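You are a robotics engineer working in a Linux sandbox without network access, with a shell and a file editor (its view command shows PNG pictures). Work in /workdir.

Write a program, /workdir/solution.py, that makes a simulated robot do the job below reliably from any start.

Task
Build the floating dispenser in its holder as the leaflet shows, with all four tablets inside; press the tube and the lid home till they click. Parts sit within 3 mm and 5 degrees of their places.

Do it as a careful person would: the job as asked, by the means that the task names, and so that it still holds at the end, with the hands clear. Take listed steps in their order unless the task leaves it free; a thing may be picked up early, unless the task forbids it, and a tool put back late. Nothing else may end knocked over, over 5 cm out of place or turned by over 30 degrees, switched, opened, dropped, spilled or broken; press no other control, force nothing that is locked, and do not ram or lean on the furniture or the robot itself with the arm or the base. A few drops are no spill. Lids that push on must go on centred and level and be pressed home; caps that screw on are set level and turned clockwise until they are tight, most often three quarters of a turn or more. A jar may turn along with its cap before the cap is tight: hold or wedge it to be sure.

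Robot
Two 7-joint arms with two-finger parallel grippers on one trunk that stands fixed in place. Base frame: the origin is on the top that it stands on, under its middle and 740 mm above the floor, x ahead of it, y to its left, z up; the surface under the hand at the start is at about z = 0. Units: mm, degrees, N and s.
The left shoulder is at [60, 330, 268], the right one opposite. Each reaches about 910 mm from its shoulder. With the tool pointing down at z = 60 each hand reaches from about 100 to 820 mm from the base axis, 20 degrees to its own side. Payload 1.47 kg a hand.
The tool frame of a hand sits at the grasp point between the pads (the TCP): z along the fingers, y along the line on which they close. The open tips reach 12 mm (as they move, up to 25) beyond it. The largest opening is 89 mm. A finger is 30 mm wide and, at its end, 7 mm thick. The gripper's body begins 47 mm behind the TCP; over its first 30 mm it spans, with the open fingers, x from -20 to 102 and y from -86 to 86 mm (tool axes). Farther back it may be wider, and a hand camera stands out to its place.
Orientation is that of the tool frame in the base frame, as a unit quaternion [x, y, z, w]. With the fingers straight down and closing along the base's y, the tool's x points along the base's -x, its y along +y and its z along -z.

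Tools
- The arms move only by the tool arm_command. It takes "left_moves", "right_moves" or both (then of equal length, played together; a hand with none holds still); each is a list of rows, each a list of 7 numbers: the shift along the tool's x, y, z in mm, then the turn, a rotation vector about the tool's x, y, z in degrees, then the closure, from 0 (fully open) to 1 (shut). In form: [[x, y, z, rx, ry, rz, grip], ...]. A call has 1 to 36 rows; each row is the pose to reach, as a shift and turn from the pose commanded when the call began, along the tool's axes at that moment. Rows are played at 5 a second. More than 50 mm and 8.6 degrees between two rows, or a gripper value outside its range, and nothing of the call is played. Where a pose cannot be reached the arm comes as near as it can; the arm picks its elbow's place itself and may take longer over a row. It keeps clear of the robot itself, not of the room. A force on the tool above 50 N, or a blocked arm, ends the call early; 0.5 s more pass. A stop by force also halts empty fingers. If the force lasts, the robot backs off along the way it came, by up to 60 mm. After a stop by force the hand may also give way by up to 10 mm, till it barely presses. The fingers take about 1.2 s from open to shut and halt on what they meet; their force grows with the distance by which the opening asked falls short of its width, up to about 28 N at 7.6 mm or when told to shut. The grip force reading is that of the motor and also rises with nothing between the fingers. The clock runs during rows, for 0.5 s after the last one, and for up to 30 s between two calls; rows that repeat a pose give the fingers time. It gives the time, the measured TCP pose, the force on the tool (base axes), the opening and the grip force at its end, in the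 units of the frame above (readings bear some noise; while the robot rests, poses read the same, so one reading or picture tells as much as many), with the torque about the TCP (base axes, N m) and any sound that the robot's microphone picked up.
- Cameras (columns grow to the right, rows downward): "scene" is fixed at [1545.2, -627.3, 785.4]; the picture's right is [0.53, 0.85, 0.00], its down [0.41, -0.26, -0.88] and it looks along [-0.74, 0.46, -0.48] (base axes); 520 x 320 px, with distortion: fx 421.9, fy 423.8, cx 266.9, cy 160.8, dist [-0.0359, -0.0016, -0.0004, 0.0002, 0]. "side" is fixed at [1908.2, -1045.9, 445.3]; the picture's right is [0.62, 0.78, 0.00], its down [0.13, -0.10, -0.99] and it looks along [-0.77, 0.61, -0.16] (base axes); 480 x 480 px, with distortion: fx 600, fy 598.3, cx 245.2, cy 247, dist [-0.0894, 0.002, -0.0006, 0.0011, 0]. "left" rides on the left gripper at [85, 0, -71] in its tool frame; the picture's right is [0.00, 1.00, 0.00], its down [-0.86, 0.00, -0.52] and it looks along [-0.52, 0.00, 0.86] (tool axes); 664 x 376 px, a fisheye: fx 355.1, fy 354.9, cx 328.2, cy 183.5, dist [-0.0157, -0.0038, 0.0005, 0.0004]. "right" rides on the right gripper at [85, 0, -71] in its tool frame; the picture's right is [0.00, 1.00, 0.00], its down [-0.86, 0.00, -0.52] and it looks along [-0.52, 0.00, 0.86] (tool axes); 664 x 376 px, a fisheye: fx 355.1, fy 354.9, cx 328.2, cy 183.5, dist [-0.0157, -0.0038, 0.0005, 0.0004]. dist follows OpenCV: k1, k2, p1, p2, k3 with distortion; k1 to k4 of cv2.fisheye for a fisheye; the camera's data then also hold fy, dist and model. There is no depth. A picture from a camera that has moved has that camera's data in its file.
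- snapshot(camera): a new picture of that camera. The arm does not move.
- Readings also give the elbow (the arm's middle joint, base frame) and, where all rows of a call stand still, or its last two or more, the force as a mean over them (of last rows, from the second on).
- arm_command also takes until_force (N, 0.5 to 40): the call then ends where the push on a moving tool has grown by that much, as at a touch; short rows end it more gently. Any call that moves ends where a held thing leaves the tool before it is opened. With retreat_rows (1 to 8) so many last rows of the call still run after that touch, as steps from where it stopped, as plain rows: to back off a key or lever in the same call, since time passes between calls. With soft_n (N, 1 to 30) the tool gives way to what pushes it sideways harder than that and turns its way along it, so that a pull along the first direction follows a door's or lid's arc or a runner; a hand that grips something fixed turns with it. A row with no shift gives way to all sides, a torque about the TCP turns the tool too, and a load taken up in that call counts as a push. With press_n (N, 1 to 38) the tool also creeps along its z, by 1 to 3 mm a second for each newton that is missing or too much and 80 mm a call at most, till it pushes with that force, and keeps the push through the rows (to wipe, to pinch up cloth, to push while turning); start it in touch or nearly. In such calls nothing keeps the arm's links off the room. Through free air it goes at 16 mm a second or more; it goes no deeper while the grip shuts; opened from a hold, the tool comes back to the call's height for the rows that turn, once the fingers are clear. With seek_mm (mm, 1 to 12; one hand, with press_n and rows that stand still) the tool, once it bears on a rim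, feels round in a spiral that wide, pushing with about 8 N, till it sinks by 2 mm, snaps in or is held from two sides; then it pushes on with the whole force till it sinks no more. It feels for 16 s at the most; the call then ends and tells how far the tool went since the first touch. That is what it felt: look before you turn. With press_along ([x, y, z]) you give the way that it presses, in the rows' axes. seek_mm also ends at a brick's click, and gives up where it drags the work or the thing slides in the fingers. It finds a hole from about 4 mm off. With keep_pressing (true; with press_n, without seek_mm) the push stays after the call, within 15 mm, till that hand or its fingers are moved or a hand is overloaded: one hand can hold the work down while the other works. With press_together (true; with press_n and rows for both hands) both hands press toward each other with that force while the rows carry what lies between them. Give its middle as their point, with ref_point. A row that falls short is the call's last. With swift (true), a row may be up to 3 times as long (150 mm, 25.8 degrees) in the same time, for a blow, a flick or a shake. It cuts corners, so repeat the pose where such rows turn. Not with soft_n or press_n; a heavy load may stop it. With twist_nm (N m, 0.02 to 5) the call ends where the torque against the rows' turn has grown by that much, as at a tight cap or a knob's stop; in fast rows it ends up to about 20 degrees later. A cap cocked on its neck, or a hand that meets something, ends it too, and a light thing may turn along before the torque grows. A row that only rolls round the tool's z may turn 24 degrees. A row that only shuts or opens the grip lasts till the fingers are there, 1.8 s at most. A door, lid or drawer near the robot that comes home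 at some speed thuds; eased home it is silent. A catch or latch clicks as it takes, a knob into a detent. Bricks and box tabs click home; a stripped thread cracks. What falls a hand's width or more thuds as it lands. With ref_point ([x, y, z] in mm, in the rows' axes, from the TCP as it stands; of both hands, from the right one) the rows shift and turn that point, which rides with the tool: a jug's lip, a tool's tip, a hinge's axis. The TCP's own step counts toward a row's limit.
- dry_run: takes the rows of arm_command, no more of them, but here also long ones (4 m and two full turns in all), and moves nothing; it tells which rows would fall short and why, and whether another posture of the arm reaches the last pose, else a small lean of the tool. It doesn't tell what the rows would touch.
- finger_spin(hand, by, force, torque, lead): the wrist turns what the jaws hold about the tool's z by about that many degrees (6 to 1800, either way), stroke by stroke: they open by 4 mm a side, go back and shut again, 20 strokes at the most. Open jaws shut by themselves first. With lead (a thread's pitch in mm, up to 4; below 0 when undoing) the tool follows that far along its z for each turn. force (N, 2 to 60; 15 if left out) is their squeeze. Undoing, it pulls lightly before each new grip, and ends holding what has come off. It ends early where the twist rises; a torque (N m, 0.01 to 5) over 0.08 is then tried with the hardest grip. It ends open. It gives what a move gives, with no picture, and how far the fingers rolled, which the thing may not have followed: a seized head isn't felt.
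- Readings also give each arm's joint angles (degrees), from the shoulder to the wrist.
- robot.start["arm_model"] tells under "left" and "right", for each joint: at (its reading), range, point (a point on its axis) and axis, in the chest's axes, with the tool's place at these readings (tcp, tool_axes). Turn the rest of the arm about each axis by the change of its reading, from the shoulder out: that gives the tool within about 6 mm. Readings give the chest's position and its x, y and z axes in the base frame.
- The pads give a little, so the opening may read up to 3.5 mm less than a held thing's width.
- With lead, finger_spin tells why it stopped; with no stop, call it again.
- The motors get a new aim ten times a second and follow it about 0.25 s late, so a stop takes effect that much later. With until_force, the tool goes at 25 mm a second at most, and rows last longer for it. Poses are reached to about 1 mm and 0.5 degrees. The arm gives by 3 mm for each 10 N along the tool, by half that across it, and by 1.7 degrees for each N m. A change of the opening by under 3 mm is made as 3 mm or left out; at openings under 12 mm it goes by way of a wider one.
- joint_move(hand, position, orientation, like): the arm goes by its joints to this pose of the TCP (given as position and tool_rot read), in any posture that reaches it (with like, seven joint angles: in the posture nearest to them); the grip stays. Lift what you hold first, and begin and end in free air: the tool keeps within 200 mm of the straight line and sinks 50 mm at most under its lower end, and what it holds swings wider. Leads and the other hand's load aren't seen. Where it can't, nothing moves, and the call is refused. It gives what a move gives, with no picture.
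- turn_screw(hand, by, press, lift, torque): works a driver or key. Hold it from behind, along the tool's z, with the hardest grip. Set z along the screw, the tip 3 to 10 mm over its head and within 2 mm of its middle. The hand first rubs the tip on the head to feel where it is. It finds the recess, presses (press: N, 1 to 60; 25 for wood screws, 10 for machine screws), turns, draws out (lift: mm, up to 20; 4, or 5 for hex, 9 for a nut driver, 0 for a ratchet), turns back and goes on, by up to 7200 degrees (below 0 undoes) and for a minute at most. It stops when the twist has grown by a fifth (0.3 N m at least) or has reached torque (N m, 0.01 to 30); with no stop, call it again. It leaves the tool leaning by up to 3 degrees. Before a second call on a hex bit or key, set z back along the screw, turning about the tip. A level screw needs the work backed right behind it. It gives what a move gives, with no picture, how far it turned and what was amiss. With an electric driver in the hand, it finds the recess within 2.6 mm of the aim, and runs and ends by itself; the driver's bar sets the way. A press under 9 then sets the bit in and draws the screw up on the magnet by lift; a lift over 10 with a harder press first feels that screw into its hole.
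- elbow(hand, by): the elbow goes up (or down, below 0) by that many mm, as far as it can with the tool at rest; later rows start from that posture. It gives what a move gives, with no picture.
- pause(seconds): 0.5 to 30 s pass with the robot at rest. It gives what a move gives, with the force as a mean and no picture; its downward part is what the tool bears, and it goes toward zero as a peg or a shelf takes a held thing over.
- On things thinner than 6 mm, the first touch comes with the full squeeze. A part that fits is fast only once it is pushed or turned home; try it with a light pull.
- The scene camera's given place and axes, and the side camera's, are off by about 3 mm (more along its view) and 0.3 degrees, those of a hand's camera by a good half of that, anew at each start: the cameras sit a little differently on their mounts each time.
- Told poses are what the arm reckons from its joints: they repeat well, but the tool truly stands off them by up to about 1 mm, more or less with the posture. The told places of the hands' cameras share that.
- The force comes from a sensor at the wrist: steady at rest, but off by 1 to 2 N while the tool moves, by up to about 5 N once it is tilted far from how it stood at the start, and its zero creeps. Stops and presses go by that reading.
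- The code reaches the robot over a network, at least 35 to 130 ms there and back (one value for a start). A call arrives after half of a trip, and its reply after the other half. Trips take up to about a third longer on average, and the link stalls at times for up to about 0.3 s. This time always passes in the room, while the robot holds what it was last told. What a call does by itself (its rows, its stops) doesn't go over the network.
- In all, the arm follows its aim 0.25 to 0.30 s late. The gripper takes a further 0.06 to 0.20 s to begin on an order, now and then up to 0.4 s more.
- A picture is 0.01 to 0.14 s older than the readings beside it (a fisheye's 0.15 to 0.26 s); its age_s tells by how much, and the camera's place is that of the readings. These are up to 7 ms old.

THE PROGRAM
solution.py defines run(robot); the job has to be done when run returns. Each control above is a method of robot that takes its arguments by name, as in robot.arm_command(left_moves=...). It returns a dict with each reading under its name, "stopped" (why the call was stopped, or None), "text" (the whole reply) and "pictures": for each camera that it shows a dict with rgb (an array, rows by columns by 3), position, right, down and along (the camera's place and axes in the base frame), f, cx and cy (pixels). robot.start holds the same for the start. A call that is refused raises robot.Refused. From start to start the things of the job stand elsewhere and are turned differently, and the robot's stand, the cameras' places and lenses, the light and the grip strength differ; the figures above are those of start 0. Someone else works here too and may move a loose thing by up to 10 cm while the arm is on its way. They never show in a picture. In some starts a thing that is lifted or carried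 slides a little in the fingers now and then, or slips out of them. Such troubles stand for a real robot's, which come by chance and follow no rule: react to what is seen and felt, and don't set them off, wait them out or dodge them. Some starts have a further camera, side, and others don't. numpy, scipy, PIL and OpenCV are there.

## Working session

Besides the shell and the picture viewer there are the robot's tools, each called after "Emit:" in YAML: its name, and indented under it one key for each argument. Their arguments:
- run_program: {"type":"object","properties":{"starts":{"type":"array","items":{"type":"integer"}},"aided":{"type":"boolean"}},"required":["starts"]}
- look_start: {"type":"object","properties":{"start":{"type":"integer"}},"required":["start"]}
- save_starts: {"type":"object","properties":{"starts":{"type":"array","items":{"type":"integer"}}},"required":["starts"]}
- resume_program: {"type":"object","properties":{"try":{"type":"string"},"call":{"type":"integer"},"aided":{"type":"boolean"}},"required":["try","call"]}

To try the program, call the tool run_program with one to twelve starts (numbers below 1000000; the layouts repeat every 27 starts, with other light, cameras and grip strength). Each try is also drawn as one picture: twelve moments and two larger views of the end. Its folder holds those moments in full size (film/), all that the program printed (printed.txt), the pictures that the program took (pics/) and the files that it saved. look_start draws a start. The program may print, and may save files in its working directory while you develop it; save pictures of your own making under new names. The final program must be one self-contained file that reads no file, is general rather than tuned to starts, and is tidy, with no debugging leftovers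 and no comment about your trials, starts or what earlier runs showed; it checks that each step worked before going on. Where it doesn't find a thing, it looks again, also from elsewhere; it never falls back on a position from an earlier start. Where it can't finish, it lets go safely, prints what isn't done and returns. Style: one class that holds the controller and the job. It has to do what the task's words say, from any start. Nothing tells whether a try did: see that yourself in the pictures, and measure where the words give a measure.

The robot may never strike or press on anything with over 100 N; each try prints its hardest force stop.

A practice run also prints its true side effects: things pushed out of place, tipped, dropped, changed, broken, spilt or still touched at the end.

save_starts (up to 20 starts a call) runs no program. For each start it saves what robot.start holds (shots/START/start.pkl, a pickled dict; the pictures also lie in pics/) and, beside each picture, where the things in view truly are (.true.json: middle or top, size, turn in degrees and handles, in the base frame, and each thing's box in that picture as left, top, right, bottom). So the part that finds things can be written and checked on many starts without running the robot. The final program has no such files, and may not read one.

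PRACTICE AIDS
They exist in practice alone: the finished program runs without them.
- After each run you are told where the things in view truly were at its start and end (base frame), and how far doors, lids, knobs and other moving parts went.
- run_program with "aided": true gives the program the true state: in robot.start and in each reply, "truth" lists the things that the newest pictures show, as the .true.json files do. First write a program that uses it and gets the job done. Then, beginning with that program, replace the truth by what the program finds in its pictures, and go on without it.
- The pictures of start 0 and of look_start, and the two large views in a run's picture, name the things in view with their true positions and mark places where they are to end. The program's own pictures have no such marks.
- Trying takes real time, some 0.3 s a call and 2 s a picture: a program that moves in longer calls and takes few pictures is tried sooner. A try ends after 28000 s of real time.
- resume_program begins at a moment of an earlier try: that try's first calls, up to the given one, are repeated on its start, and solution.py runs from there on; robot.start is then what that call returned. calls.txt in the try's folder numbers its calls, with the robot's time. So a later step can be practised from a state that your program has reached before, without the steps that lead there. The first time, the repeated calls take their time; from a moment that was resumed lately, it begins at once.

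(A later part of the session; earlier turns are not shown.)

Emit:
run_program:
  starts: [2,3,4,6,9,10,11,12]
  aided: true

```text
start 2: the program ran to its end; ended at 1023 s after 626 calls; force stops 0; side effects: none; picture: runs/043_start2/film.png
truly, at the start (base frame, mm): flow sleeve middle [281.0, 92.0, 29.0], turned 24.0 degrees; ballast weight middle [387.0, 57.0, 7.0], turned -48.0 degrees; biofilm tablet middle [195.0, 202.0, 8.0], turned 41.0 degrees; biofilm tablet middle [226.0, -207.0, 8.0], turned -84.0 degrees; biofilm tablet middle [187.0, -103.0, 8.0], turned -178.0 degrees; biofilm tablet middle [454.0, 52.0, 8.0], turned -21.0 degrees; float middle [456.0, 321.0, 19.0], turned -153.0 degrees; tablet tube middle [367.0, -111.0, 27.0], turned 53.0 degrees; dispenser lid middle [124.0, -17.0, 9.0], turned -87.0 degrees; leaflet middle [622.0, -65.0, 133.0], turned -94.0 degrees
truly, at the end (base frame, mm): flow sleeve middle [280.0, -50.0, 41.0], turned 179.0 degrees; ballast weight middle [281.0, -49.0, 23.0], turned -55.0 degrees; biofilm tablet middle [281.0, -51.0, 74.0], turned 50.0 degrees; biofilm tablet middle [279.0, -51.0, 58.0], turned -45.0 degrees; biofilm tablet middle [281.0, -51.0, 90.0], turned 142.0 degrees; biofilm tablet middle [280.0, -49.0, 42.0], turned -54.0 degrees; float middle [280.0, -50.0, 123.0], turned 151.0 degrees; tablet tube middle [280.0, -50.0, 93.0], turned 163.0 degrees; dispenser lid middle [280.0, -50.0, 151.0], turned -1.0 degrees
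  75.5 s  dropped sleeve r=15 v=0
 213.7 s  dropped ballast r=9 v=0
 309.3 s  dropped tube r=28 v=0
 578.8 s  dropped tablet r=17 v=0
 835.2 s  dropped lid r=48 v=125
Done: the dispenser is built.

start 3: the program ran to its end; ended at 1163 s after 701 calls; force stops 0; side effects: none; picture: runs/043_start3/film.png
truly, at the start (base frame, mm): flow sleeve middle [472.0, 223.0, 29.0], turned 35.0 degrees; ballast weight middle [285.0, 162.0, 7.0], turned 87.0 degrees; biofilm tablet middle [364.0, -236.0, 8.0], turned 130.0 degrees; biofilm tablet middle [415.0, -86.0, 8.0], turned 86.0 degrees; biofilm tablet middle [220.0, 83.0, 8.0], turned 19.0 degrees; biofilm tablet middle [482.0, 57.0, 8.0], turned 33.0 degrees; float middle [324.0, 354.0, 19.0], turned -8.0 degrees; tablet tube middle [123.0, 121.0, 27.0], turned -93.0 degrees; dispenser lid middle [125.0, -90.0, 9.0], turned -142.0 degrees; leaflet middle [645.0, -134.0, 133.0], turned -90.0 degrees
truly, at the end (base frame, mm): flow sleeve middle [329.0, 49.0, 41.0], turned -75.0 degrees; ballast weight middle [329.0, 48.0, 23.0], turned 84.0 degrees; biofilm tablet middle [331.0, 49.0, 58.0], turned 124.0 degrees; biofilm tablet middle [324.0, -233.0, 18.0], turned -10.0 degrees; biofilm tablet middle [328.0, 50.0, 74.0], turned -7.0 degrees; biofilm tablet middle [330.0, 51.0, 42.0], turned 13.0 degrees; float middle [329.0, 49.0, 123.0], turned -63.0 degrees; tablet tube middle [329.0, 49.0, 93.0], turned 103.0 degrees; dispenser lid middle [329.0, 49.0, 151.0], turned -70.0 degrees
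  74.0 s  dropped sleeve r=42 v=0
 227.3 s  dropped ballast r=6 v=0
 357.2 s  dropped tube r=14 v=60
 528.8 s  dropped tablet r=34 v=0
1023.2 s  dropped lid r=13 v=0
Done: the dispenser is built.

start 4: the program ran to its end; ended at 1099 s after 672 calls; force stops 0; side effects: none; picture: runs/043_start4/film.png
truly, at the start (base frame, mm): flow sleeve middle [168.0, 232.0, 29.0], turned 113.0 degrees; ballast weight middle [214.0, 306.0, 7.0], turned 165.0 degrees; biofilm tablet middle [422.0, 45.0, 8.0], turned 175.0 degrees; biofilm tablet middle [358.0, -103.0, 8.0], turned -154.0 degrees; biofilm tablet middle [166.0, 76.0, 8.0], turned -173.0 degrees; biofilm tablet middle [182.0, -82.0, 8.0], turned 146.0 degrees; float middle [499.0, 364.0, 19.0], turned 169.0 degrees; tablet tube middle [327.0, 270.0, 27.0], turned 166.0 degrees; dispenser lid middle [303.0, 164.0, 9.0], turned 63.0 degrees; leaflet middle [636.0, 25.0, 133.0], turned -94.0 degrees
truly, at the end (base frame, mm): flow sleeve middle [280.0, 51.0, 41.0], turned -166.0 degrees; ballast weight middle [281.0, 51.0, 23.0], turned 51.0 degrees; biofilm tablet middle [280.0, 51.0, 99.0], turned -19.0 degrees; biofilm tablet middle [280.0, 50.0, 42.0], turned -133.0 degrees; biofilm tablet middle [281.0, 51.0, 74.0], turned 179.0 degrees; biofilm tablet middle [280.0, 50.0, 58.0], turned 156.0 degrees; float middle [281.0, 51.0, 123.0], turned 123.0 degrees; tablet tube middle [280.0, 51.0, 93.0], turned -120.0 degrees; dispenser lid middle [280.0, 51.0, 151.0], turned -164.0 degrees
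 109.8 s  dropped sleeve r=46 v=0
 321.0 s  dropped ballast r=54 v=0
 456.4 s  dropped tube r=13 v=0
 646.5 s  dropped tablet r=53 v=60
 915.9 s  dropped lid r=19 v=125
Done: the dispenser is built.

start 6: the program ran to its end; ended at 490 s after 303 calls; force stops 0; side effects: none; picture: runs/043_start6/film.png
truly, at the start (base frame, mm): flow sleeve middle [227.0, 17.0, 29.0], turned -103.0 degrees; ballast weight middle [240.0, -61.0, 7.0], turned -126.0 degrees; biofilm tablet middle [416.0, 26.0, 8.0], turned 72.0 degrees; biofilm tablet middle [111.0, -422.0, 8.0], turned 119.0 degrees; biofilm tablet middle [451.0, -89.0, 8.0], turned -77.0 degrees; biofilm tablet middle [389.0, -304.0, 8.0], turned 124.0 degrees; float middle [370.0, 225.0, 19.0], turned -4.0 degrees; tablet tube middle [192.0, 171.0, 27.0], turned -142.0 degrees; dispenser lid middle [190.0, -171.0, 9.0], turned -125.0 degrees; leaflet middle [662.0, -338.0, 133.0], turned -78.0 degrees
truly, at the end (base frame, mm): flow sleeve middle [329.0, -149.0, 41.0], turned -138.0 degrees; ballast weight middle [330.0, -148.0, 23.0], turned 77.0 degrees; biofilm tablet middle [416.0, 26.0, 8.0], turned 72.0 degrees; biofilm tablet middle [111.0, -422.0, 8.0], turned 119.0 degrees; biofilm tablet middle [451.0, -89.0, 8.0], turned -77.0 degrees; biofilm tablet middle [389.0, -304.0, 8.0], turned 124.0 degrees; float middle [370.0, 225.0, 19.0], turned -4.0 degrees; tablet tube middle [170.0, -340.0, 27.0], turned 2.0 degrees; dispenser lid middle [250.0, 50.0, 9.0], turned -84.0 degrees
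 120.2 s  dropped ballast r=40 v=125
 321.2 s  dropped tube r=8 v=0
Stopped: the arm fell short.
Not done: the tube is not in; the tablet is not in; the tablet is not in; the tablet is not in; the tablet is not in; the float is not in; the lid is not in.

start 9: the program ran to its end; ended at 981 s after 605 calls; force stops 0; side effects: none; picture: runs/043_start9/film.png
truly, at the start (base frame, mm): flow sleeve middle [369.0, -199.0, 29.0], turned -37.0 degrees; ballast weight middle [340.0, -95.0, 7.0], turned -149.0 degrees; biofilm tablet middle [742.0, 109.0, 8.0], turned -9.0 degrees; biofilm tablet middle [630.0, -158.0, 8.0], turned 165.0 degrees; biofilm tablet middle [417.0, 99.0, 8.0], turned -155.0 degrees; biofilm tablet middle [810.0, -227.0, 8.0], turned -118.0 degrees; float middle [256.0, 159.0, 19.0], turned 156.0 degrees; tablet tube middle [619.0, 119.0, 27.0], turned 152.0 degrees; dispenser lid middle [780.0, 16.0, 9.0], turned 106.0 degrees; leaflet middle [591.0, 341.0, 133.0], turned 0.0 degrees
truly, at the end (base frame, mm): flow sleeve middle [600.0, -20.0, 41.0], turned 19.0 degrees; ballast weight middle [600.0, -20.0, 23.0], turned -30.0 degrees; biofilm tablet middle [599.0, -19.0, 90.0], turned -174.0 degrees; biofilm tablet middle [601.0, -19.0, 58.0], turned 162.0 degrees; biofilm tablet middle [600.0, -21.0, 42.0], turned -155.0 degrees; biofilm tablet middle [599.0, -20.0, 74.0], turned -71.0 degrees; float middle [599.0, -20.0, 123.0], turned 122.0 degrees; tablet tube middle [600.0, -20.0, 93.0], turned 91.0 degrees; dispenser lid middle [600.0, -20.0, 151.0], turned 124.0 degrees; leaflet middle [591.0, 341.0, 133.0], turned 0.0 degrees
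  67.7 s  dropped sleeve r=14 v=0
 203.5 s  dropped ballast r=50 v=0
 399.4 s  dropped tube r=35 v=0
 580.4 s  dropped tablet r=21 v=0
 795.0 s  dropped lid r=45 v=60
Done: the dispenser is built.

start 10: the program ran to its end; ended at 1044 s after 636 calls; force stops 0; side effects: none; picture: runs/043_start10/film.png
truly, at the start (base frame, mm): flow sleeve middle [147.0, -41.0, 29.0], turned -59.0 degrees; ballast weight middle [103.0, 84.0, 7.0], turned -117.0 degrees; biofilm tablet middle [217.0, -488.0, 8.0], turned -78.0 degrees; biofilm tablet middle [401.0, -103.0, 8.0], turned -48.0 degrees; biofilm tablet middle [390.0, -265.0, 8.0], turned -108.0 degrees; biofilm tablet middle [147.0, -153.0, 8.0], turned 71.0 degrees; float middle [277.0, 211.0, 19.0], turned -28.0 degrees; tablet tube middle [273.0, 23.0, 27.0], turned 25.0 degrees; dispenser lid middle [226.0, -325.0, 9.0], turned -50.0 degrees; leaflet middle [578.0, -346.0, 133.0], turned -88.0 degrees
truly, at the end (base frame, mm): flow sleeve middle [281.0, -150.0, 41.0], turned 178.0 degrees; ballast weight middle [281.0, -149.0, 23.0], turned -47.0 degrees; biofilm tablet middle [281.0, -151.0, 110.0], turned -1.0 degrees; biofilm tablet middle [282.0, -150.0, 42.0], turned -47.0 degrees; biofilm tablet middle [281.0, -150.0, 94.0], turned -87.0 degrees; biofilm tablet middle [282.0, -149.0, 68.0], turned 128.0 degrees; float middle [281.0, -150.0, 123.0], turned -53.0 degrees; tablet tube middle [281.0, -150.0, 93.0], turned 66.0 degrees; dispenser lid middle [281.0, -150.0, 151.0], turned 83.0 degrees; leaflet middle [578.0, -346.0, 133.0], turned -88.0 degrees
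  92.2 s  dropped sleeve r=33 v=0
 313.5 s  dropped ballast r=41 v=0
 544.5 s  dropped tube r=33 v=0
 772.1 s  dropped tablet r=19 v=0
 919.3 s  dropped lid r=2 v=125
Done: the dispenser is built.

start 11: the program ran to its end; ended at 340 s after 205 calls; force stops 0; side effects: none; picture: runs/043_start11/film.png
truly, at the start (base frame, mm): flow sleeve middle [269.0, 147.0, 29.0], turned 4.0 degrees; ballast weight middle [243.0, -16.0, 7.0], turned 89.0 degrees; biofilm tablet middle [313.0, 2.0, 8.0], turned -101.0 degrees; biofilm tablet middle [254.0, -294.0, 8.0], turned -118.0 degrees; biofilm tablet middle [487.0, -242.0, 8.0], turned -64.0 degrees; biofilm tablet middle [415.0, -209.0, 8.0], turned -161.0 degrees; float middle [493.0, 188.0, 19.0], turned -3.0 degrees; tablet tube middle [453.0, -56.0, 27.0], turned -86.0 degrees; dispenser lid middle [172.0, -186.0, 9.0], turned -8.0 degrees; leaflet middle [635.0, -191.0, 133.0], turned -91.0 degrees
truly, at the end (base frame, mm): flow sleeve middle [330.0, -101.0, 41.0], turned -25.0 degrees; ballast weight middle [330.0, -100.0, 23.0], turned 101.0 degrees; biofilm tablet middle [313.0, 2.0, 8.0], turned -101.0 degrees; biofilm tablet middle [374.0, -326.0, 8.0], turned -59.0 degrees; biofilm tablet middle [487.0, -242.0, 8.0], turned -64.0 degrees; biofilm tablet middle [415.0, -209.0, 8.0], turned -161.0 degrees; float middle [493.0, 188.0, 19.0], turned -3.0 degrees; tablet tube middle [519.0, -59.0, 27.0], turned -1.0 degrees; dispenser lid middle [251.0, 99.0, 9.0], turned -28.0 degrees
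  76.1 s  dropped sleeve r=17 v=0
 191.7 s  dropped ballast r=1 v=0
Stopped: the tube can't be taken where it is.
Not done: the tube is not in; the tablet is not in; the tablet is not in; the tablet is not in; the tablet is not in; the float is not in; the lid is not in.

start 12: the program ran to its end; ended at 1067 s after 651 calls; force stops 0; side effects: none; picture: runs/043_start12/film.png
truly, at the start (base frame, mm): flow sleeve middle [342.0, 45.0, 29.0], turned -164.0 degrees; ballast weight middle [234.0, -69.0, 7.0], turned 133.0 degrees; biofilm tablet middle [322.0, -257.0, 8.0], turned 59.0 degrees; biofilm tablet middle [398.0, -269.0, 8.0], turned 3.0 degrees; biofilm tablet middle [447.0, -11.0, 8.0], turned -130.0 degrees; biofilm tablet middle [458.0, -97.0, 8.0], turned 164.0 degrees; float middle [263.0, 242.0, 19.0], turned 0.0 degrees; tablet tube middle [502.0, 120.0, 27.0], turned 179.0 degrees; dispenser lid middle [157.0, -130.0, 9.0], turned -132.0 degrees; leaflet middle [600.0, -334.0, 133.0], turned -91.0 degrees
truly, at the end (base frame, mm): flow sleeve middle [330.0, -149.0, 41.0], turned 176.0 degrees; ballast weight middle [330.0, -149.0, 23.0], turned -30.0 degrees; biofilm tablet middle [330.0, -149.0, 110.0], turned 73.0 degrees; biofilm tablet middle [331.0, -150.0, 94.0], turned 34.0 degrees; biofilm tablet middle [329.0, -149.0, 42.0], turned -147.0 degrees; biofilm tablet middle [331.0, -149.0, 69.0], turned 101.0 degrees; float middle [331.0, -149.0, 123.0], turned -30.0 degrees; tablet tube middle [330.0, -150.0, 93.0], turned 141.0 degrees; dispenser lid middle [330.0, -150.0, 151.0], turned 177.0 degrees
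  75.6 s  dropped sleeve r=13 v=60
 203.0 s  dropped ballast r=10 v=125
 404.5 s  dropped tube r=29 v=0
 793.0 s  dropped tablet r=14 v=0
 958.9 s  dropped lid r=1 v=60
Done: the dispenser is built.
```

```bash
cd /workdir; echo == 3; sed -n '/dropped tablet/,$p' runs/043_start3/log.txt | grep -E "setback|inspect|is in|fallen|grip" | cut -c1-130 | head -42; echo == 4;  grep -E "dropped tablet|inspect.*tablet|down tablet" runs/043_start4/log.txt | cut -c1-130; echo == 11; sed -n '/ballast is in/,$p' runs/043_start11/log.txt | grep -E "setback|locate|grip|put|slip" | cut -c1-150 | head -16
```

```text
== 3
 531.8 s  setback: the tablet slipped out of the fingers
 535.7  . inspect left tube [329.5   49.43  92.7 ] 0.72 tablet 5 72 False -11.7 [0.51]
 537.6  . inspect left tube [329.12  48.97  92.79] 0.66 tablet 5 73 False -12.7 [0.53]
 543.1  . inspect left tube [329.55  50.09  92.58] 0.53 tablet 5 74 False -9.2 [0.47]
 543.1 s  setback: the tablet is not seen in its place
 580.4  . fallen tablet 5 79
 585.0  . inspect left tube [330.62  50.26  92.55] 0.71 tablet 4 80 True 8.55 [0.47]
 598.0  . grip tablet 35.2 26.8 [ 0.09 -0.8   0.54]
 614.3  . inspect left tube [330.33  50.27  92.7 ] 0.67 tablet 5 84 True 2.3 [0.47]
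 614.3 s  the tablet is in
 626.8  . inspect right tube [330.57  50.06  92.8 ] 0.57 tablet 5 85 True -1.95 [0.5]
 640.1  . grip tablet 36.0 26.6 [-0.75  0.13  0.14]
 657.6  . inspect right tube [329.79  50.62  93.1 ] 0.56 tablet 6 89 True 2.55 [0.51]
 657.6 s  the tablet is in
 670.8  . inspect left tube [330.41  50.22  92.44] 0.69 tablet 6 90 True 2.8 [0.46]
 684.0  . grip tablet 16.0 26.4 [-0.15 -0.51  0.13]
 687.3 s  setback: the fingers closed to 16.0 mm, which is no tablet
 803.8 s  setback: no tablet is on the table
 812.5  . inspect left tube [330.3   50.08  92.63] 0.53 tablet 7 114 False -12.45 [0.47]
 814.0  . inspect left tube [329.95  50.64  92.99] 0.56 tablet 7 115 False -11.2 [0.48]
 816.8  . inspect left tube [330.59  50.13  92.45] 0.61 tablet 7 116 False -12.95 [0.47]
 816.8 s  setback: the tablet is not seen in its place
 835.2  . fallen tablet 5 121
 956.0 s  setback: no tablet is on the table
 963.4  . inspect left tube [330.54  50.34  92.51] 0.6 tablet 7 144 False -12.95 [0.47]
 966.1  . inspect left tube [330.48  49.61  92.61] 0.53 tablet 7 145 False -13.2 [0.48]
 969.5  . inspect left tube [329.93  49.9   93.06] 0.69 tablet 7 146 True 1.8 [0.46]
 969.5 s  the tablet is in
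 980.7  . grip float 55.3 26.2 [-0.32  0.11 -0.09]
1002.4  . inspect left tube [330.48  49.91  92.77] 0.51 float 8 150 True
1002.4 s  the float is in
1015.1  . grip lid 52.9 25.9 [ 0.13  0.49 -0.18]
1026.6 s  setback: the lid slipped out of the fingers
1030.7  . inspect left lid [334.58  54.79 150.85] 0.29 lid 9 153 False
1034.4  . inspect left lid [335.7   53.37 150.86] 0.31 lid 9 154 False
1035.9  . inspect left lid [335.59  45.61 150.87] 0.24 lid 9 155 False
1035.9 s  setback: the lid is not seen in its place
1073.5  . fallen lid 5 160 [290.16 -48.23   6.98] [-0.   -0.01  1.  ] 0.85 14.48 False
1096.2  . grip lid 52.9 26.5 [0.04 0.66 0.08]
1104.5 s  setback: the lid did not come down on the table
1111.8  . inspect left tube [329.48  49.    92.95] 0.54 float 8 167 True
1122.9  . grip lid 52.4 26.3 [ 0.04 -0.45 -0.38]
== 4
 624.2  . down tablet [ 0.16 -0.34 -0.16] [-0.4 -0.6  1. ] True
 630.2  . inspect left tube [280.22  50.85  92.76] 0.5 tablet 4 86 True 5.55 [0.52]
 646.5  . dropped tablet 52.89 12
 653.8  . inspect left tube [279.69  50.4   93.17] 0.62 tablet 5 89 False -11.7 [0.52]
 656.5  . inspect left tube [279.79  50.45  92.72] 0.65 tablet 5 90 False -9.7 [0.49]
 662.2  . inspect left tube [280.02  51.24  92.91] 0.5 tablet 5 91 False -10.2 [0.48]
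 703.8  . inspect left tube [280.4   51.39  92.75] 0.51 tablet 4 97 True 5.3 [0.49]
 730.3  . down tablet [ 0.4  -0.67  0.14] [-0.3 -1.1  1.5] True
 736.5  . inspect left tube [280.53  51.37  92.52] 0.5 tablet 5 101 True 1.3 [0.49]
 749.7  . inspect right tube [281.42  50.26  92.7 ] 0.69 tablet 5 102 True -1.7 [0.45]
 773.6  . down tablet [-0.14  0.33  0.04] [ 0.2 -0.3  1.1] True
 780.6  . inspect right tube [281.15  50.19  92.7 ] 0.66 tablet 6 106 True 2.55 [0.42]
 815.4  . down tablet [0.11 0.49 0.34] [-0.6 -0.1  0.8] True
 824.7  . inspect right tube [280.68  49.98  92.52] 0.74 tablet 7 113 True 9.8 [0.42]
 864.5  . inspect left tube [280.64  51.31  92.63] 0.5 tablet 7 117 True 10.05 [0.45]
== 11
 202.1  . locate tablet [ 254.69 -293.58    8.  ] [ 1.13 -0.07  0.  ] 0.0 0.0 0.58 0.96 True [0.58 0.52] 0.0 32
 209.5  . grip tablet 35.5 27.9 [ 0.52 -0.02  0.03]
 218.6  . put tablet True [-0.08 -0.28 -0.05] 0.0
 230.2  . locate lid [ 172.93 -184.71    8.5 ] [-0.25  0.74  0.  ] 0.0 0.0 0.54 0.95 True [] 0.0 35
 237.3  . grip lid 52.8 26.7 [0.6  0.39 0.78]
 247.5  . put lid True [ 0.31 -0.24  0.26] 0.0
 253.2  . locate tube [519.67 -58.36  27.3 ] [-2.14 -1.67  0.  ] 85.0 85.0 0.69 0.54 False [] 0.12 38
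 253.2 s  setback: the tube can't be taken where it is
 258.4  . locate tube [519.49 -58.98  27.3 ] [-0.18 -0.62  0.  ] 85.0 85.0 0.68 0.58 False [] 0.12 39
 258.4 s  setback: the tube can't be taken where it is
 275.1  . locate tube [519.25 -59.    27.3 ] [-0.24 -0.02  0.  ] 85.0 85.0 0.75 0.53 False [] 0.12 40
 275.1 s  setback: the tube can't be taken where it is
 278.5  . locate tube [519.47 -58.49  27.3 ] [0.21 0.51 0.  ] 85.0 85.0 0.7 0.54 False [] 0.12 41
 278.5 s  setback: the tube can't be taken where it is
 284.5  . locate tube [519.36 -58.67  27.3 ] [1.53 0.48 0.  ] 85.0 85.0 0.73 0.54 False [] 0.05 43
 284.5 s  setback: the tube can't be taken where it is
```

```bash
cd /workdir; echo == 6; sed -n '/dropped tube/,$p' runs/043_start6/log.txt | grep -E "setback|locate|grip|put|short|refused" | cut -c1-250 | head -24
```

```text
== 6
 324.2 s  setback: the tube slipped out of the fingers
 333.4 s  setback: the tube is not seen in its place
 365.2  . locate tube [ 170.55 -340.12   27.3 ] [0.54 2.14 0.  ] 85.0 85.0 0.78 0.71 False [] 0.06 57
 365.2 s  setback: the tube can't be taken where it is
 367.8  . locate tube [ 170.42 -340.17   27.3 ] [-0.13 -0.05  0.  ] 85.0 85.0 0.74 0.72 False [] 0.06 58
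 372.3  . locate tube [ 170.14 -342.05   27.3 ] [-0.28 -1.88 -0.  ] 85.0 85.0 0.59 0.89 False [] 0.06 59
 376.7  . short right [ 175.2 -389.2   51.9] [ 174.81 -382.27   35.58] [-56.2  -8.   -1.7 165.4  19.7  65.8  10.6] chest position: [-0.1, -0.0, 268.0]
 376.7 s  setback: the arm fell short
 381.7  . locate tube [ 170.12 -340.35   27.3 ] [-0.02  1.7   0.  ] 85.0 85.0 0.75 0.76 False [] 0.06 60
 392.5  . locate tube [ 169.37 -341.15   27.3 ] [-0.68  5.32  0.  ] 85.0 85.0 0.86 0.95 True [] 0.18 61
 396.6  . short right [ 175.  -389.4   61.1] [ 174.07 -380.85   36.75] [ -49.4  -16.6   -7.4  168.6   16.7   65.4 -164.7] chest position: [-0.1, -0.0, 268.0]
 396.6 s  setback: the arm fell short
 410.2  . locate tube [ 170.43 -341.03   27.3 ] [1.07 0.12 0.  ] 85.0 85.0 0.75 0.63 False [] 0.18 62
 413.8  . locate tube [ 170.21 -341.66   27.3 ] [-0.22 -0.63 -0.  ] 85.0 85.0 0.59 0.9 False [] 0.18 63
 417.9  . short right [ 175.8 -389.    57.9] [ 174.86 -381.36   36.75] [-55.7 -15.5  -0.4 168.6  19.1  65.   13.3] chest position: [-0.1, -0.0, 268.0]
 417.9 s  setback: the arm fell short
 423.5  . locate tube [ 170.56 -339.55   27.3 ] [0.35 2.1  0.  ] 85.0 85.0 0.81 0.71 False [] 0.18 64
 433.5  . locate tube [ 169.48 -340.84   27.3 ] [-0.92  5.53  0.  ] 85.0 85.0 0.89 0.95 True [] 0.31 65
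 437.7  . short right [ 175.1 -389.2   60.3] [ 174.17 -380.54   36.75] [ -50.4  -16.5   -6.3  168.8   17.2   65.2 -165.4] chest position: [-0.1, -0.0, 268.0]
 437.7 s  setback: the arm fell short
 448.6  . locate tube [ 170.04 -340.54   27.3 ] [0.56 0.3  0.  ] 85.0 85.0 0.78 0.74 False [] 0.31 66
 459.0  . locate tube [ 169.  -340.9   27.3] [0.06 5.68 0.  ] 85.0 85.0 0.85 0.95 True [] 0.44 67
 462.9  . short right [ 174.5 -390.6   63.1] [ 173.71 -380.6    36.75] [ -50.7  -16.7   -6.3  168.3   16.7   66.1 -164.9] chest position: [-0.1, -0.0, 268.0]
 462.9 s  setback: the arm fell short
```

```bash
cd /workdir && wc -l src/*.py && ls runs | tail -20
```

```text
    84 src/10_head.py
   140 src/20_parts.py
   188 src/30_vision.py
   419 src/40_finding.py
   237 src/50_arms.py
   949 src/60_job.py
  2017 total
038_start20
039_start20
040_start1
040_start17
040_start19
040_start20
040_start22
040_start5
040_start7
040_start8
041_start1
042_start5
043_start10
043_start11
043_start12
043_start2
043_start3
043_start4
043_start6
043_start9
```

```bash
cd /workdir && sed -n 1,420p src/60_job.py
```

```text
# ------------------------------------------------------------------------------------------
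# The job
# ------------------------------------------------------------------------------------------
class Setback(Exception):
    """A step went otherwise than planned; the job goes on from a fresh look."""


class Cramped(Setback):
    """No plan was found within the usual margins."""


class HeldUp(Setback):
    """The arm did not follow its rows, though it met nothing."""


class DispenserBuilder:
    def __init__(self, robot):
        self.robot, self.readings = robot, robot.start
        self.chains = {hand: arm_chain(robot.start["arm_model"][hand], robot.start) for hand in HANDS}
        self.opening = dict.fromkeys(HANDS, FULL_OPENING)
        self.mounts = {hand: np.zeros(6) for hand in HANDS}
        self.calibrated = set()
        self.sockets = {}            # the dispenser's axis, as each hand has seen it since the last step
        self.parking, self.parked_arm = {}, {}
        self.active = None           # the hand that is away from its parking place
        self.held = None             # the part in the active hand, in the tool frame
        self.loose, self.built = [], []
        self.unchecked = None        # the hand that has yet to see the last of the built parts in its place
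        self.clicked = False         # since the last part went in
        self.setbacks = 0            # likewise
        self.slack = 0.0             # how much of the room kept round the robot itself may be used up
        self.silent = []             # parts that were pressed without a click
        self.barred = []             # poses at which a hand was held up
        self.refused = []            # postures from which the elbow could not be set right
        self.chance = np.random.default_rng(0)
        self.focus = np.zeros(3)     # where a missing part is looked for first
        self.retrieving = False      # whether the last attempt broke off while a fallen part was being retrieved
        self.holder = self.table = self.furniture = None

    def note(self, text):
        print(f"{self.readings['clock']:6.1f} s  {text}")

    # ---- readings and plain moves ------------------------------------------------------------
    def pose(self, hand):
        return (np.array(self.readings[hand + "_position"], float),
                Rotation.from_quat(self.readings[hand + "_tool_rot"]).as_matrix())

    def angles(self, hand):
        return np.array(self.readings[hand + "_joint angles"], float)

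    def width(self, hand):
        return self.readings[hand + "_gripper_width"]

    def play(self, hand, poses, **options):
        """Plays poses as rows. Tells whether the call was stopped at a touch that was asked for."""
        for first in range(0, len(poses), CALL_ROWS):
            pos, rot = self.pose(hand)
            rows = [[*(place - pos) @ rot, *turn_between(rot, facing) @ rot, 1 - self.opening[hand] / FULL_OPENING]
                    for place, facing in poses[first:first + CALL_ROWS]]
            self.readings = self.robot.arm_command(**{hand + "_moves": np.array(rows).tolist()}, **options)
            stopped = self.readings["stopped"]
            self.clicked |= "snap" in self.readings["text"].partition("heard:")[2]
            if "heard" in self.readings["text"]: self.debug("heard", self.readings["text"].partition("heard")[2].splitlines()[0])
            if self.held and self.width(hand) < PARTS[self.held.kind].width - 12:
                self.debug("slip", stopped, self.pose(hand)[0], self.width(hand))
                raise Setback(f"the {self.held.kind} slipped out of the fingers")
            if stopped and options:
                return True
            miss = np.linalg.norm(self.pose(hand)[0] - poses[:first + CALL_ROWS][-1][0])
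            if stopped or (miss > 12 and "press_n" not in options):
                self.debug("short", hand, self.pose(hand)[0], poses[:first + CALL_ROWS][-1][0], self.angles(hand), self.readings["text"].splitlines()[-2][:200])
                self.barred += [(hand, *self.pose(hand)), (hand, *poses[-1])]
                raise Setback(stopped) if stopped else HeldUp("the arm fell short")
        return False

    def straight(self, hand, pos, rot=None, step=ROW_SHIFT, **options):
        begin, facing = self.pose(hand)
        rotation = np.zeros(3) if rot is None else turn_between(facing, rot)
        count = int(np.ceil(max(np.linalg.norm(pos - begin) / step, np.linalg.norm(rotation) / ROW_TURN, 1)))
        shares = np.minimum(np.arange(1, count + 2) / count, 1)
        return self.play(hand, [(begin + share * (pos - begin), turn(share * rotation) @ facing) for share in shares],
                         **options)

    def settle(self, hand, pos, rot):
        """Goes to a pose nearby and corrects what the arm leaves over."""
        for _ in range(4):
            if np.linalg.norm(self.pose(hand)[0] - pos) < 0.45:
                break
            self.straight(hand, pos, rot, step=15)

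    def feel(self, hand, pos, force, rot=None):
        """Goes slowly towards a place; tells whether something was touched on the way."""
        return self.straight(hand, pos, rot, step=5, until_force=force)

    def set_fingers(self, hand, opening):
        self.opening[hand] = min(opening, FULL_OPENING)
        self.play(hand, [self.pose(hand)] * 3)

    def joint_move(self, hand, pos, rot, posture):
        self.readings = self.robot.joint_move(
            hand=hand, position=pos.tolist(), orientation=Rotation.from_matrix(rot).as_quat().tolist(),
            like=posture.tolist())
        if self.readings["stopped"]:
            raise Setback(self.readings["stopped"])

    def look(self, hand):
        picture = self.robot.snapshot(camera=hand)["pictures"][hand]
        self.debug_picture(hand)
        return remounted(make_view(picture, self.width(hand)), self.mounts[hand])

    # ---- free space and routes -----------------------------------------------------------------
    def obstacles(self, hand, without=()):
        """What is in the way of a hand, apart from some parts and pieces of furniture."""
        return ([distance for name, distance in self.furniture.items() if name not in without]
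                + [part_solid(part) for part in self.loose + self.built if not any(part is each for each in without)]
                + [drum(self.chains[hand].points[0] * [1, 1, 0], UP, PEDESTAL_RADIUS - self.slack / 3, 680)]
                + [self.parked_solid(OTHER[hand])])

    def parked_solid(self, hand):
        return ball_cluster(self.parked_arm[hand] - [0, 0, 0, self.slack])

    def arm_gaps(self, hand, postures):
        """Gaps between the arm's links and the room, the assembly and the other arm."""
        things = [*self.furniture.values(), *map(part_solid, self.built), floor_at(0.0)]
        return clearances([arm_balls(self.chains[hand], each) for each in postures],
                          things + [self.parked_solid(OTHER[hand])])

    def hand_gaps(self, hand, poses, opening, held=None, without=(), floor=None):
        """Gaps between the hand, with what it holds, and all else."""
        fingers, body = hand_balls(opening)
        balls = np.vstack([fingers, body] + ([part_balls(held)] if held else []))
        gaps = clearances([placed_balls(balls, *pose) for pose in poses], self.obstacles(hand, without))
        low = clearances([placed_balls(body if floor is None else balls, *pose) for pose in poses], [floor_at(floor or 0.0)])
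        return np.vstack([gaps, low])

    def postures_along(self, hand, angles, poses):
        """The postures that the arm takes along poses, or None if it can't follow them."""
        postures = [angles]
        for pos, rot in poses:
            postures.append(follow(self.chains[hand], postures[-1], pos, rot))
            if postures[-1] is None or abs(postures[-1] - postures[-2]).max() > 25:
                return None
        return postures

    def spare(self, hand, pos, rot, *ends):
        """The least room (mm) and joint range (degrees) that the arm, with its elbow up, has to spare
        on its way from a pose to some places; below zero if it can't go there."""
        postures = [natural_posture(self.chains[hand], hand, pos, rot)]
        for end in ends if postures[0] is not None else ():
            line = np.linspace(pos, end, int(np.linalg.norm(end - pos) / 30) + 2)[1:]
            postures += self.postures_along(hand, postures[0], [(place, rot) for place in line]) or [None]
        if any(each is None for each in postures):
            return -1.0
        elbow, wrist = np.array(postures)[:, [3, 5]].T
        return min(elbow.min() - STRAIGHTEST_ELBOW - 3, 171 + self.slack / 6 - elbow.max(), wrist.min() - 12,
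                   self.arm_gaps(hand, postures).min() - 9)

    def workable(self, options, now=True):
        """Sorts options (cost, hand, pos, rot, ends, ...) and leaves those that the arm can do, the
        easy ones first. With `now`, there has to be a way from where it is to the first of `ends`;
        without, only easy ones count."""
        tight = []
        for option in sorted(options, key=lambda each: each[0]):
            spare = self.spare(*option[1:4], *option[4])
            if 0 <= spare < 8:
                tight.append(option)
            elif spare >= 8 and (not now or self.route(option[1], option[4][0], option[3]) is not None):
                yield option
        yield from (each for each in tight if now and self.route(each[1], each[4][0], each[3]) is not None)

    def can_swing(self, hand, first, last):
        """Whether there is room to go from one posture to another by the joints."""
        between = np.linspace(first, last, 7)
        gaps = self.hand_gaps(hand, [forward(self.chains[hand], each)[:2] for each in between], self.width(hand), self.held)
        return is_clear(gaps, 15) and is_clear(self.arm_gaps(hand, between), 8)

    def with_elbow_up(self, hand, angles):
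        """A posture without the elbow's sideways drift, if that matters and there is room to take it."""
        chain = self.chains[hand]
        posture = follow(chain, angles, *forward(chain, angles)[:2], elbow_up=True)
        if posture is None or abs(posture - angles).max() < 8 or any(abs(each - angles).max() < 4 for each in self.refused):
            return angles
        return posture if self.can_swing(hand, angles, posture) else angles

    def route(self, hand, pos, rot):
        """The lowest clear way to a pose, as legs between which the elbow is set right, or None."""
        chain, angles = self.chains[hand], self.angles(hand)
        begin, end = polar(chain, hand, *self.pose(hand)), polar(chain, hand, pos, rot)
        begin[3] = angles[6] + 180 + wrap(begin[3] - angles[6] - 180)
        opening = max(self.width(hand), self.opening[hand])
        for corners in ways_between(begin, end):
            legs = [leg for leg in (sweep(chain, hand, *pair) for pair in zip(corners, corners[1:])) if leg]
            if not is_clear(self.hand_gaps(hand, sum(legs, [self.pose(hand)]), opening, self.held, floor=LOOSE_TOP), 20):
                continue
            postures = [angles]
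            for leg in legs:
                more = self.postures_along(hand, self.with_elbow_up(hand, postures[-1]), leg)
                if more is None:
                    break
                postures += more
            else:
                gaps = self.arm_gaps(hand, postures)
                if is_clear(gaps, 8) and gaps[:, -1].min() > 5 and postures[-1][5] > 0:
                    return legs
        return None

    def raise_elbow(self, hand):
        """Sets the elbow right where that is due; tells whether the arm is now as planned."""
        angles = self.angles(hand)
        posture = self.with_elbow_up(hand, angles)
        try:
            if posture is not angles:
                self.joint_move(hand, *self.pose(hand), posture)
        except self.robot.Refused:
            self.debug("refused", hand, angles, posture)
            self.refused.append(angles)
            return False
        return True

    def travel(self, hand, pos, rot):
        """Moves a hand through free air, after parking the other one."""
        if self.active not in (hand, None):
            self.park(self.active)
        legs = self.route(hand, pos, rot)
        if legs is None:
            raise Cramped("no clear way for the arm")
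        self.active = hand
        for leg in legs:
            if not self.raise_elbow(hand):
                return self.travel(hand, pos, rot)
            self.play(hand, leg + leg[-1:])
        self.raise_elbow(hand)

    def park(self, hand):
        """Takes a hand to its parking place, by its joints if there is no other way."""
        chain, roll = self.chains[hand], np.clip(self.angles(hand)[6] + 180, 45, 315)
        pos, rot = cartesian(chain, hand, [*self.parking[hand], roll, 0.0])
        try:
            self.travel(hand, pos, rot)
        except (Cramped, HeldUp):
            posture = natural_posture(chain, hand, pos, rot)
            if not self.can_swing(hand, self.angles(hand), posture):
                raise
            self.joint_move(hand, pos, rot, posture)
        self.active = hand if self.held else None

    def choose_parking(self, hand):
        """A place high up and as far to the hand's own side as the wall allows."""
        chain = self.chains[hand]
        for outward, radius in ((40, 390), (25, 390), (10, 390), (0, 360), (-10, 320), (-20, 320)):
            place = [SIDE[hand] * outward, radius, 380.0]
            poses = [cartesian(chain, hand, [*place, roll, 0.0]) for roll in range(45, 360, 45)]
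            body = [placed_balls(hand_balls(FULL_OPENING)[1], *pose) for pose in poses]
            posture = natural_posture(chain, hand, *poses[3])
            balls = np.vstack([*body, arm_balls(chain, posture)])
            if clearances([balls], self.furniture.values()).min() > 25:
                break
        self.parking[hand] = place
        self.parked_arm[hand] = np.vstack([balls + [0, 0, 0, 15], shoulder_balls(chain, posture)])

    def effort(self, hand, pos, rot):
        """Rough cost of bringing a hand to a pose. It grows near the arm's limits and where the hand
        was held up before, and after setbacks it is blurred so that other choices get their turn."""
        now, then = (polar(self.chains[hand], hand, *pose) for pose in (self.pose(hand), (pos, rot)))
        strain = (max(0.0, abs(then[3] - 180) - 135) / 10 + max(0.0, abs(then[1] - 440) - 150) / 50
                  + max(0.0, -SIDE[hand] * then[0] - 55) / 10)
        strain += 5 * sum(other == hand and np.linalg.norm(place - pos) < 100
                          and np.linalg.norm(turn_between(facing, rot)) < 35 for other, place, facing in self.barred)
        return (abs(then[3] - self.angles(hand)[6] - 180) / 90 + abs(then[0] - now[0]) / 90 + strain
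                + 2 * (hand != self.active) + self.setbacks * self.chance.random())

    # ---- looking -------------------------------------------------------------------------------
    def survey(self):
        """Looks over the table with both hands and finds the furniture and the parts."""
        order = sorted(HANDS, key=lambda hand: SIDE[hand] * self.pose(hand)[0][1])
        for hand in order:
            self.straight(hand, np.maximum(self.pose(hand)[0], [-np.inf, -np.inf, LEAFLET_TOP + 65]))
        views, leaflet = [], None
        for count, (place, tilt) in enumerate(SURVEY_POSES, 1):
            for hand in order:
                pos, rot = np.array(place, float) * [1, SIDE[hand], 1], attitude(0.0, tilt)
                self.joint_move(hand, pos, rot, natural_posture(self.chains[hand], hand, pos, rot))
                views.append(self.look(hand))
            if count >= 2:
                self.holder, leaflet = find_holder(views), find_leaflet(views)
                if self.holder is not None and leaflet is not None:
                    break
        else:
            raise Setback("the holder and the leaflet were not both found")
        self.table = cv2.convexHull(GROUND[ground_maps(views)["table"] > 0].astype(np.float32))
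        self.furniture = furniture(self.holder, leaflet, find_wall(views, self.holder, leaflet))
        self.debug_room = (leaflet, find_wall(views, self.holder, leaflet))
        self.update(views)
        self.note(f"holder at {self.holder[:2].round()}, {len(self.loose)} parts in sight")
        for hand in HANDS:
            self.choose_parking(hand)
        for hand in HANDS:
            self.park(hand)

    def is_open_table(self, place, margin=0.0):
        """Whether a place is on the table, within reach and clear of the furniture."""
        shoulders = min(np.hypot(*(place - chain.points[0])[:2]) for chain in self.chains.values())
        point = np.array([[place[0], place[1], 20.0]])
        return (cv2.pointPolygonTest(self.table, (float(place[0]), float(place[1])), True) > 25 + margin
                and 75 + margin < shoulders < 950
                and all(self.furniture[name](point)[0] > 8 + margin for name in ("leaflet", "socket", "mast_foot")))

    def update(self, views):
        """Brings the list of loose parts up to date with what some views show."""
        wanted = [LOOKS_LIKE.get(kind, kind) for kind in BUILD_ORDER[len(self.built):]]
        kept = [part for part in self.loose if not any(is_gone(view, part) for view in views)]
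        self.loose = []
        for part in find_parts(views, wanted, self.is_open_table, self.built):
            twins = [old for old in kept if np.linalg.norm(old.centre - part.centre) < 30]
            kept = [old for old in kept if not any(old is twin for twin in twins)]
            for twin in twins:
                part.pointing, part.tints = part.pointing + twin.pointing, part.tints + twin.tints
            if part.pointing @ part.axis < 0:
                part.axis = other_way_round(part)
            known = sum(other.kind == part.kind for other in self.loose + kept)
            is_piece = part.kind == "tablet" and any(
                covers(part.view, old, part.centre, 2) for old in kept if old.kind in ("tube", "float"))
            if twins or not is_piece and (part.match > 0.8 or known < wanted.count(part.kind) + (part.kind == "tablet")):
                self.loose.append(part)
        self.loose += kept

    def forget(self, *parts):
        self.loose = [each for each in self.loose if not any(each is part for part in parts)]

    def viewpoints(self, point, distance, tilts, off_axis, hands=HANDS, yaws=range(0, 360, 15), nearest=0):
        """Poses at least `nearest` ahead of the trunk from which a hand's camera sees a point, the handiest first."""
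        options = []
        for hand in hands:
            for rank, rot in ((rank, attitude(yaw, tilt)) for rank, tilt in enumerate(tilts) for yaw in yaws):
                pos = looking_at(point, distance, rot, off_axis)
                if pos[0] > nearest and self.hand_gaps(hand, [(pos, rot)], FULL_OPENING, floor=LOOSE_TOP).min() > 20:
                    options.append((self.effort(hand, pos, rot) + 2 * rank, hand, pos, rot, [pos]))
        return (option[1:4] for option in self.workable(options))

    def look_round(self, point, distance, tilts, hands):
        """Looks at a point from up to five sides; gives the views so far after each."""
        views, yaws = [], []
        while len(views) < 5:
            others = [yaw for yaw in range(0, 360, 15)
                      if all(abs(wrap(yaw - each)) > 55 + 30 * (len(yaws) < 3) for each in yaws)]
            hand, pos, rot = next(self.viewpoints(point, distance, tilts, 20, hands, others), (None, None, None))
            if hand is None:
                return
            self.opening[hand] = FULL_OPENING
            self.travel(hand, pos, rot)
            views.append(self.look(hand))
            yaws.append(yaw_and_tilt(rot)[0])
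            yield views

    def calibrate(self, hand):
        """Measures the holder and the mount of a hand's camera from several sides."""
        for views in self.look_round(np.array([*self.holder[:2], BOLT_TOP]), 210, (0, -20), [hand]):
            result = fit_holder_and_mount(views, self.holder) if len(views) >= 3 else None
            if result:
                self.holder, self.mounts[hand] = result[0], self.mounts[hand] + result[1]
                self.sockets[hand] = self.holder[:2]
                self.furniture.update(holder_solids(self.holder))
                self.calibrated.add(hand)
                self.debug("calibrated", hand, *result, len(views))
                return
        self.note(f"setback: the {hand} hand has no good view of the holder")

    def search_holder(self, kind):
        """Looks on and round the holder for a part that has fallen there; gives it if it is off the table."""
        middle = np.array([*self.holder[:2], 0.0])
        *_, views = [], *self.look_round(middle + UP * self.mouth() / 3, 230 + self.mouth() / 2, (12, 0), HANDS)
        places = middle + np.mgrid[-130:131:4, -130:131:4, 8:self.mouth() + 50:4].reshape(3, -1).T
        known = self.built + [part for part in self.loose if part.kind != LOOKS_LIKE.get(kind, kind)
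                              or np.linalg.norm((part.centre - middle)[:2]) > PLATE_HALF + 50]
        supports = [*holder_solids(self.holder).values(), *map(part_solid, self.built)]
        part = find_perched(views, kind, places, supports, known) if views else None
        self.debug("fallen", kind, len(views), self.pics, *([part.centre, part.axis, part.support, part.gap, is_perched(part)] if part else []))
        return part if part and part.support > 0.35 and part.gap < 3 and is_perched(part) else None

    def candidates(self, kind):
        """The loose parts that may be of a kind. The ballast is the disc with the least tint."""
        parts = [part for part in self.loose if part.kind == LOOKS_LIKE.get(kind, kind)]
        if kind != "ballast" or not parts:
            return parts
        tint, palest = min(((np.median(part.tints or TINT_LIMIT), part) for part in parts), key=lambda each: each[0])
        return [palest] if tint < TINT_LIMIT or len(parts) > BUILD_ORDER.count("tablet") else []

    def search(self, kind):
        """Looks over the table, outwards from the focus, till a part of that kind is in sight."""
        cells = np.array([[*cell, 10.0] for cell in GROUND[::8, ::8].reshape(-1, 2)])
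        cells = cells[[self.is_open_table(cell) for cell in cells]]
        while len(cells) and not self.candidates(kind):
            point = cells[np.linalg.norm(cells - self.focus, axis=1).argmin()]
            unseen = np.linalg.norm(cells - point, axis=1) > 60
            for hand, pos, rot in self.viewpoints(point, 400, (-15, 10), 22, nearest=170):
                self.opening[hand] = FULL_OPENING
                self.travel(hand, pos, rot)
                view = self.look(hand)
                self.update([view])
                unseen &= ~(in_picture(view, project(view, cells), 45) & ~behind_fingers(view, cells, 6.0)
                            & (sight_lines(view, project(view, cells))[:, 2] < -0.7))
                break
            cells = cells[unseen]
        if not self.candidates(kind):
            self.focus = np.array([*self.holder[:2], 0.0])
            if kind == BUILD_ORDER[len(self.built)] and self.active:
                self.count_in(self.active)
            raise Setback(f"no {kind} is on the table")

    def locate(self, hand, part):
        """Measures a loose part from close by; None if it is no longer there."""
        view = self.look(hand)
        self.update([view])
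        near = [each for each in self.loose if each.kind == part.kind and np.linalg.norm(each.centre - part.centre) < 30]
        for each in near:
            fit = fit_at_rest(view, each)
            match = outline_match(view, fit, 1.0, 3)[0]
            self.debug("locate", each.kind, fit.centre, fit.centre - each.centre, slant(each.axis), slant(fit.axis), fit.support, float(match), each.view is view, each.tints[:2], each.pointing @ each.axis, self.pics)
            if match + fit.support > 0.9:
                each.centre, each.axis = fit.centre, fit.axis
```

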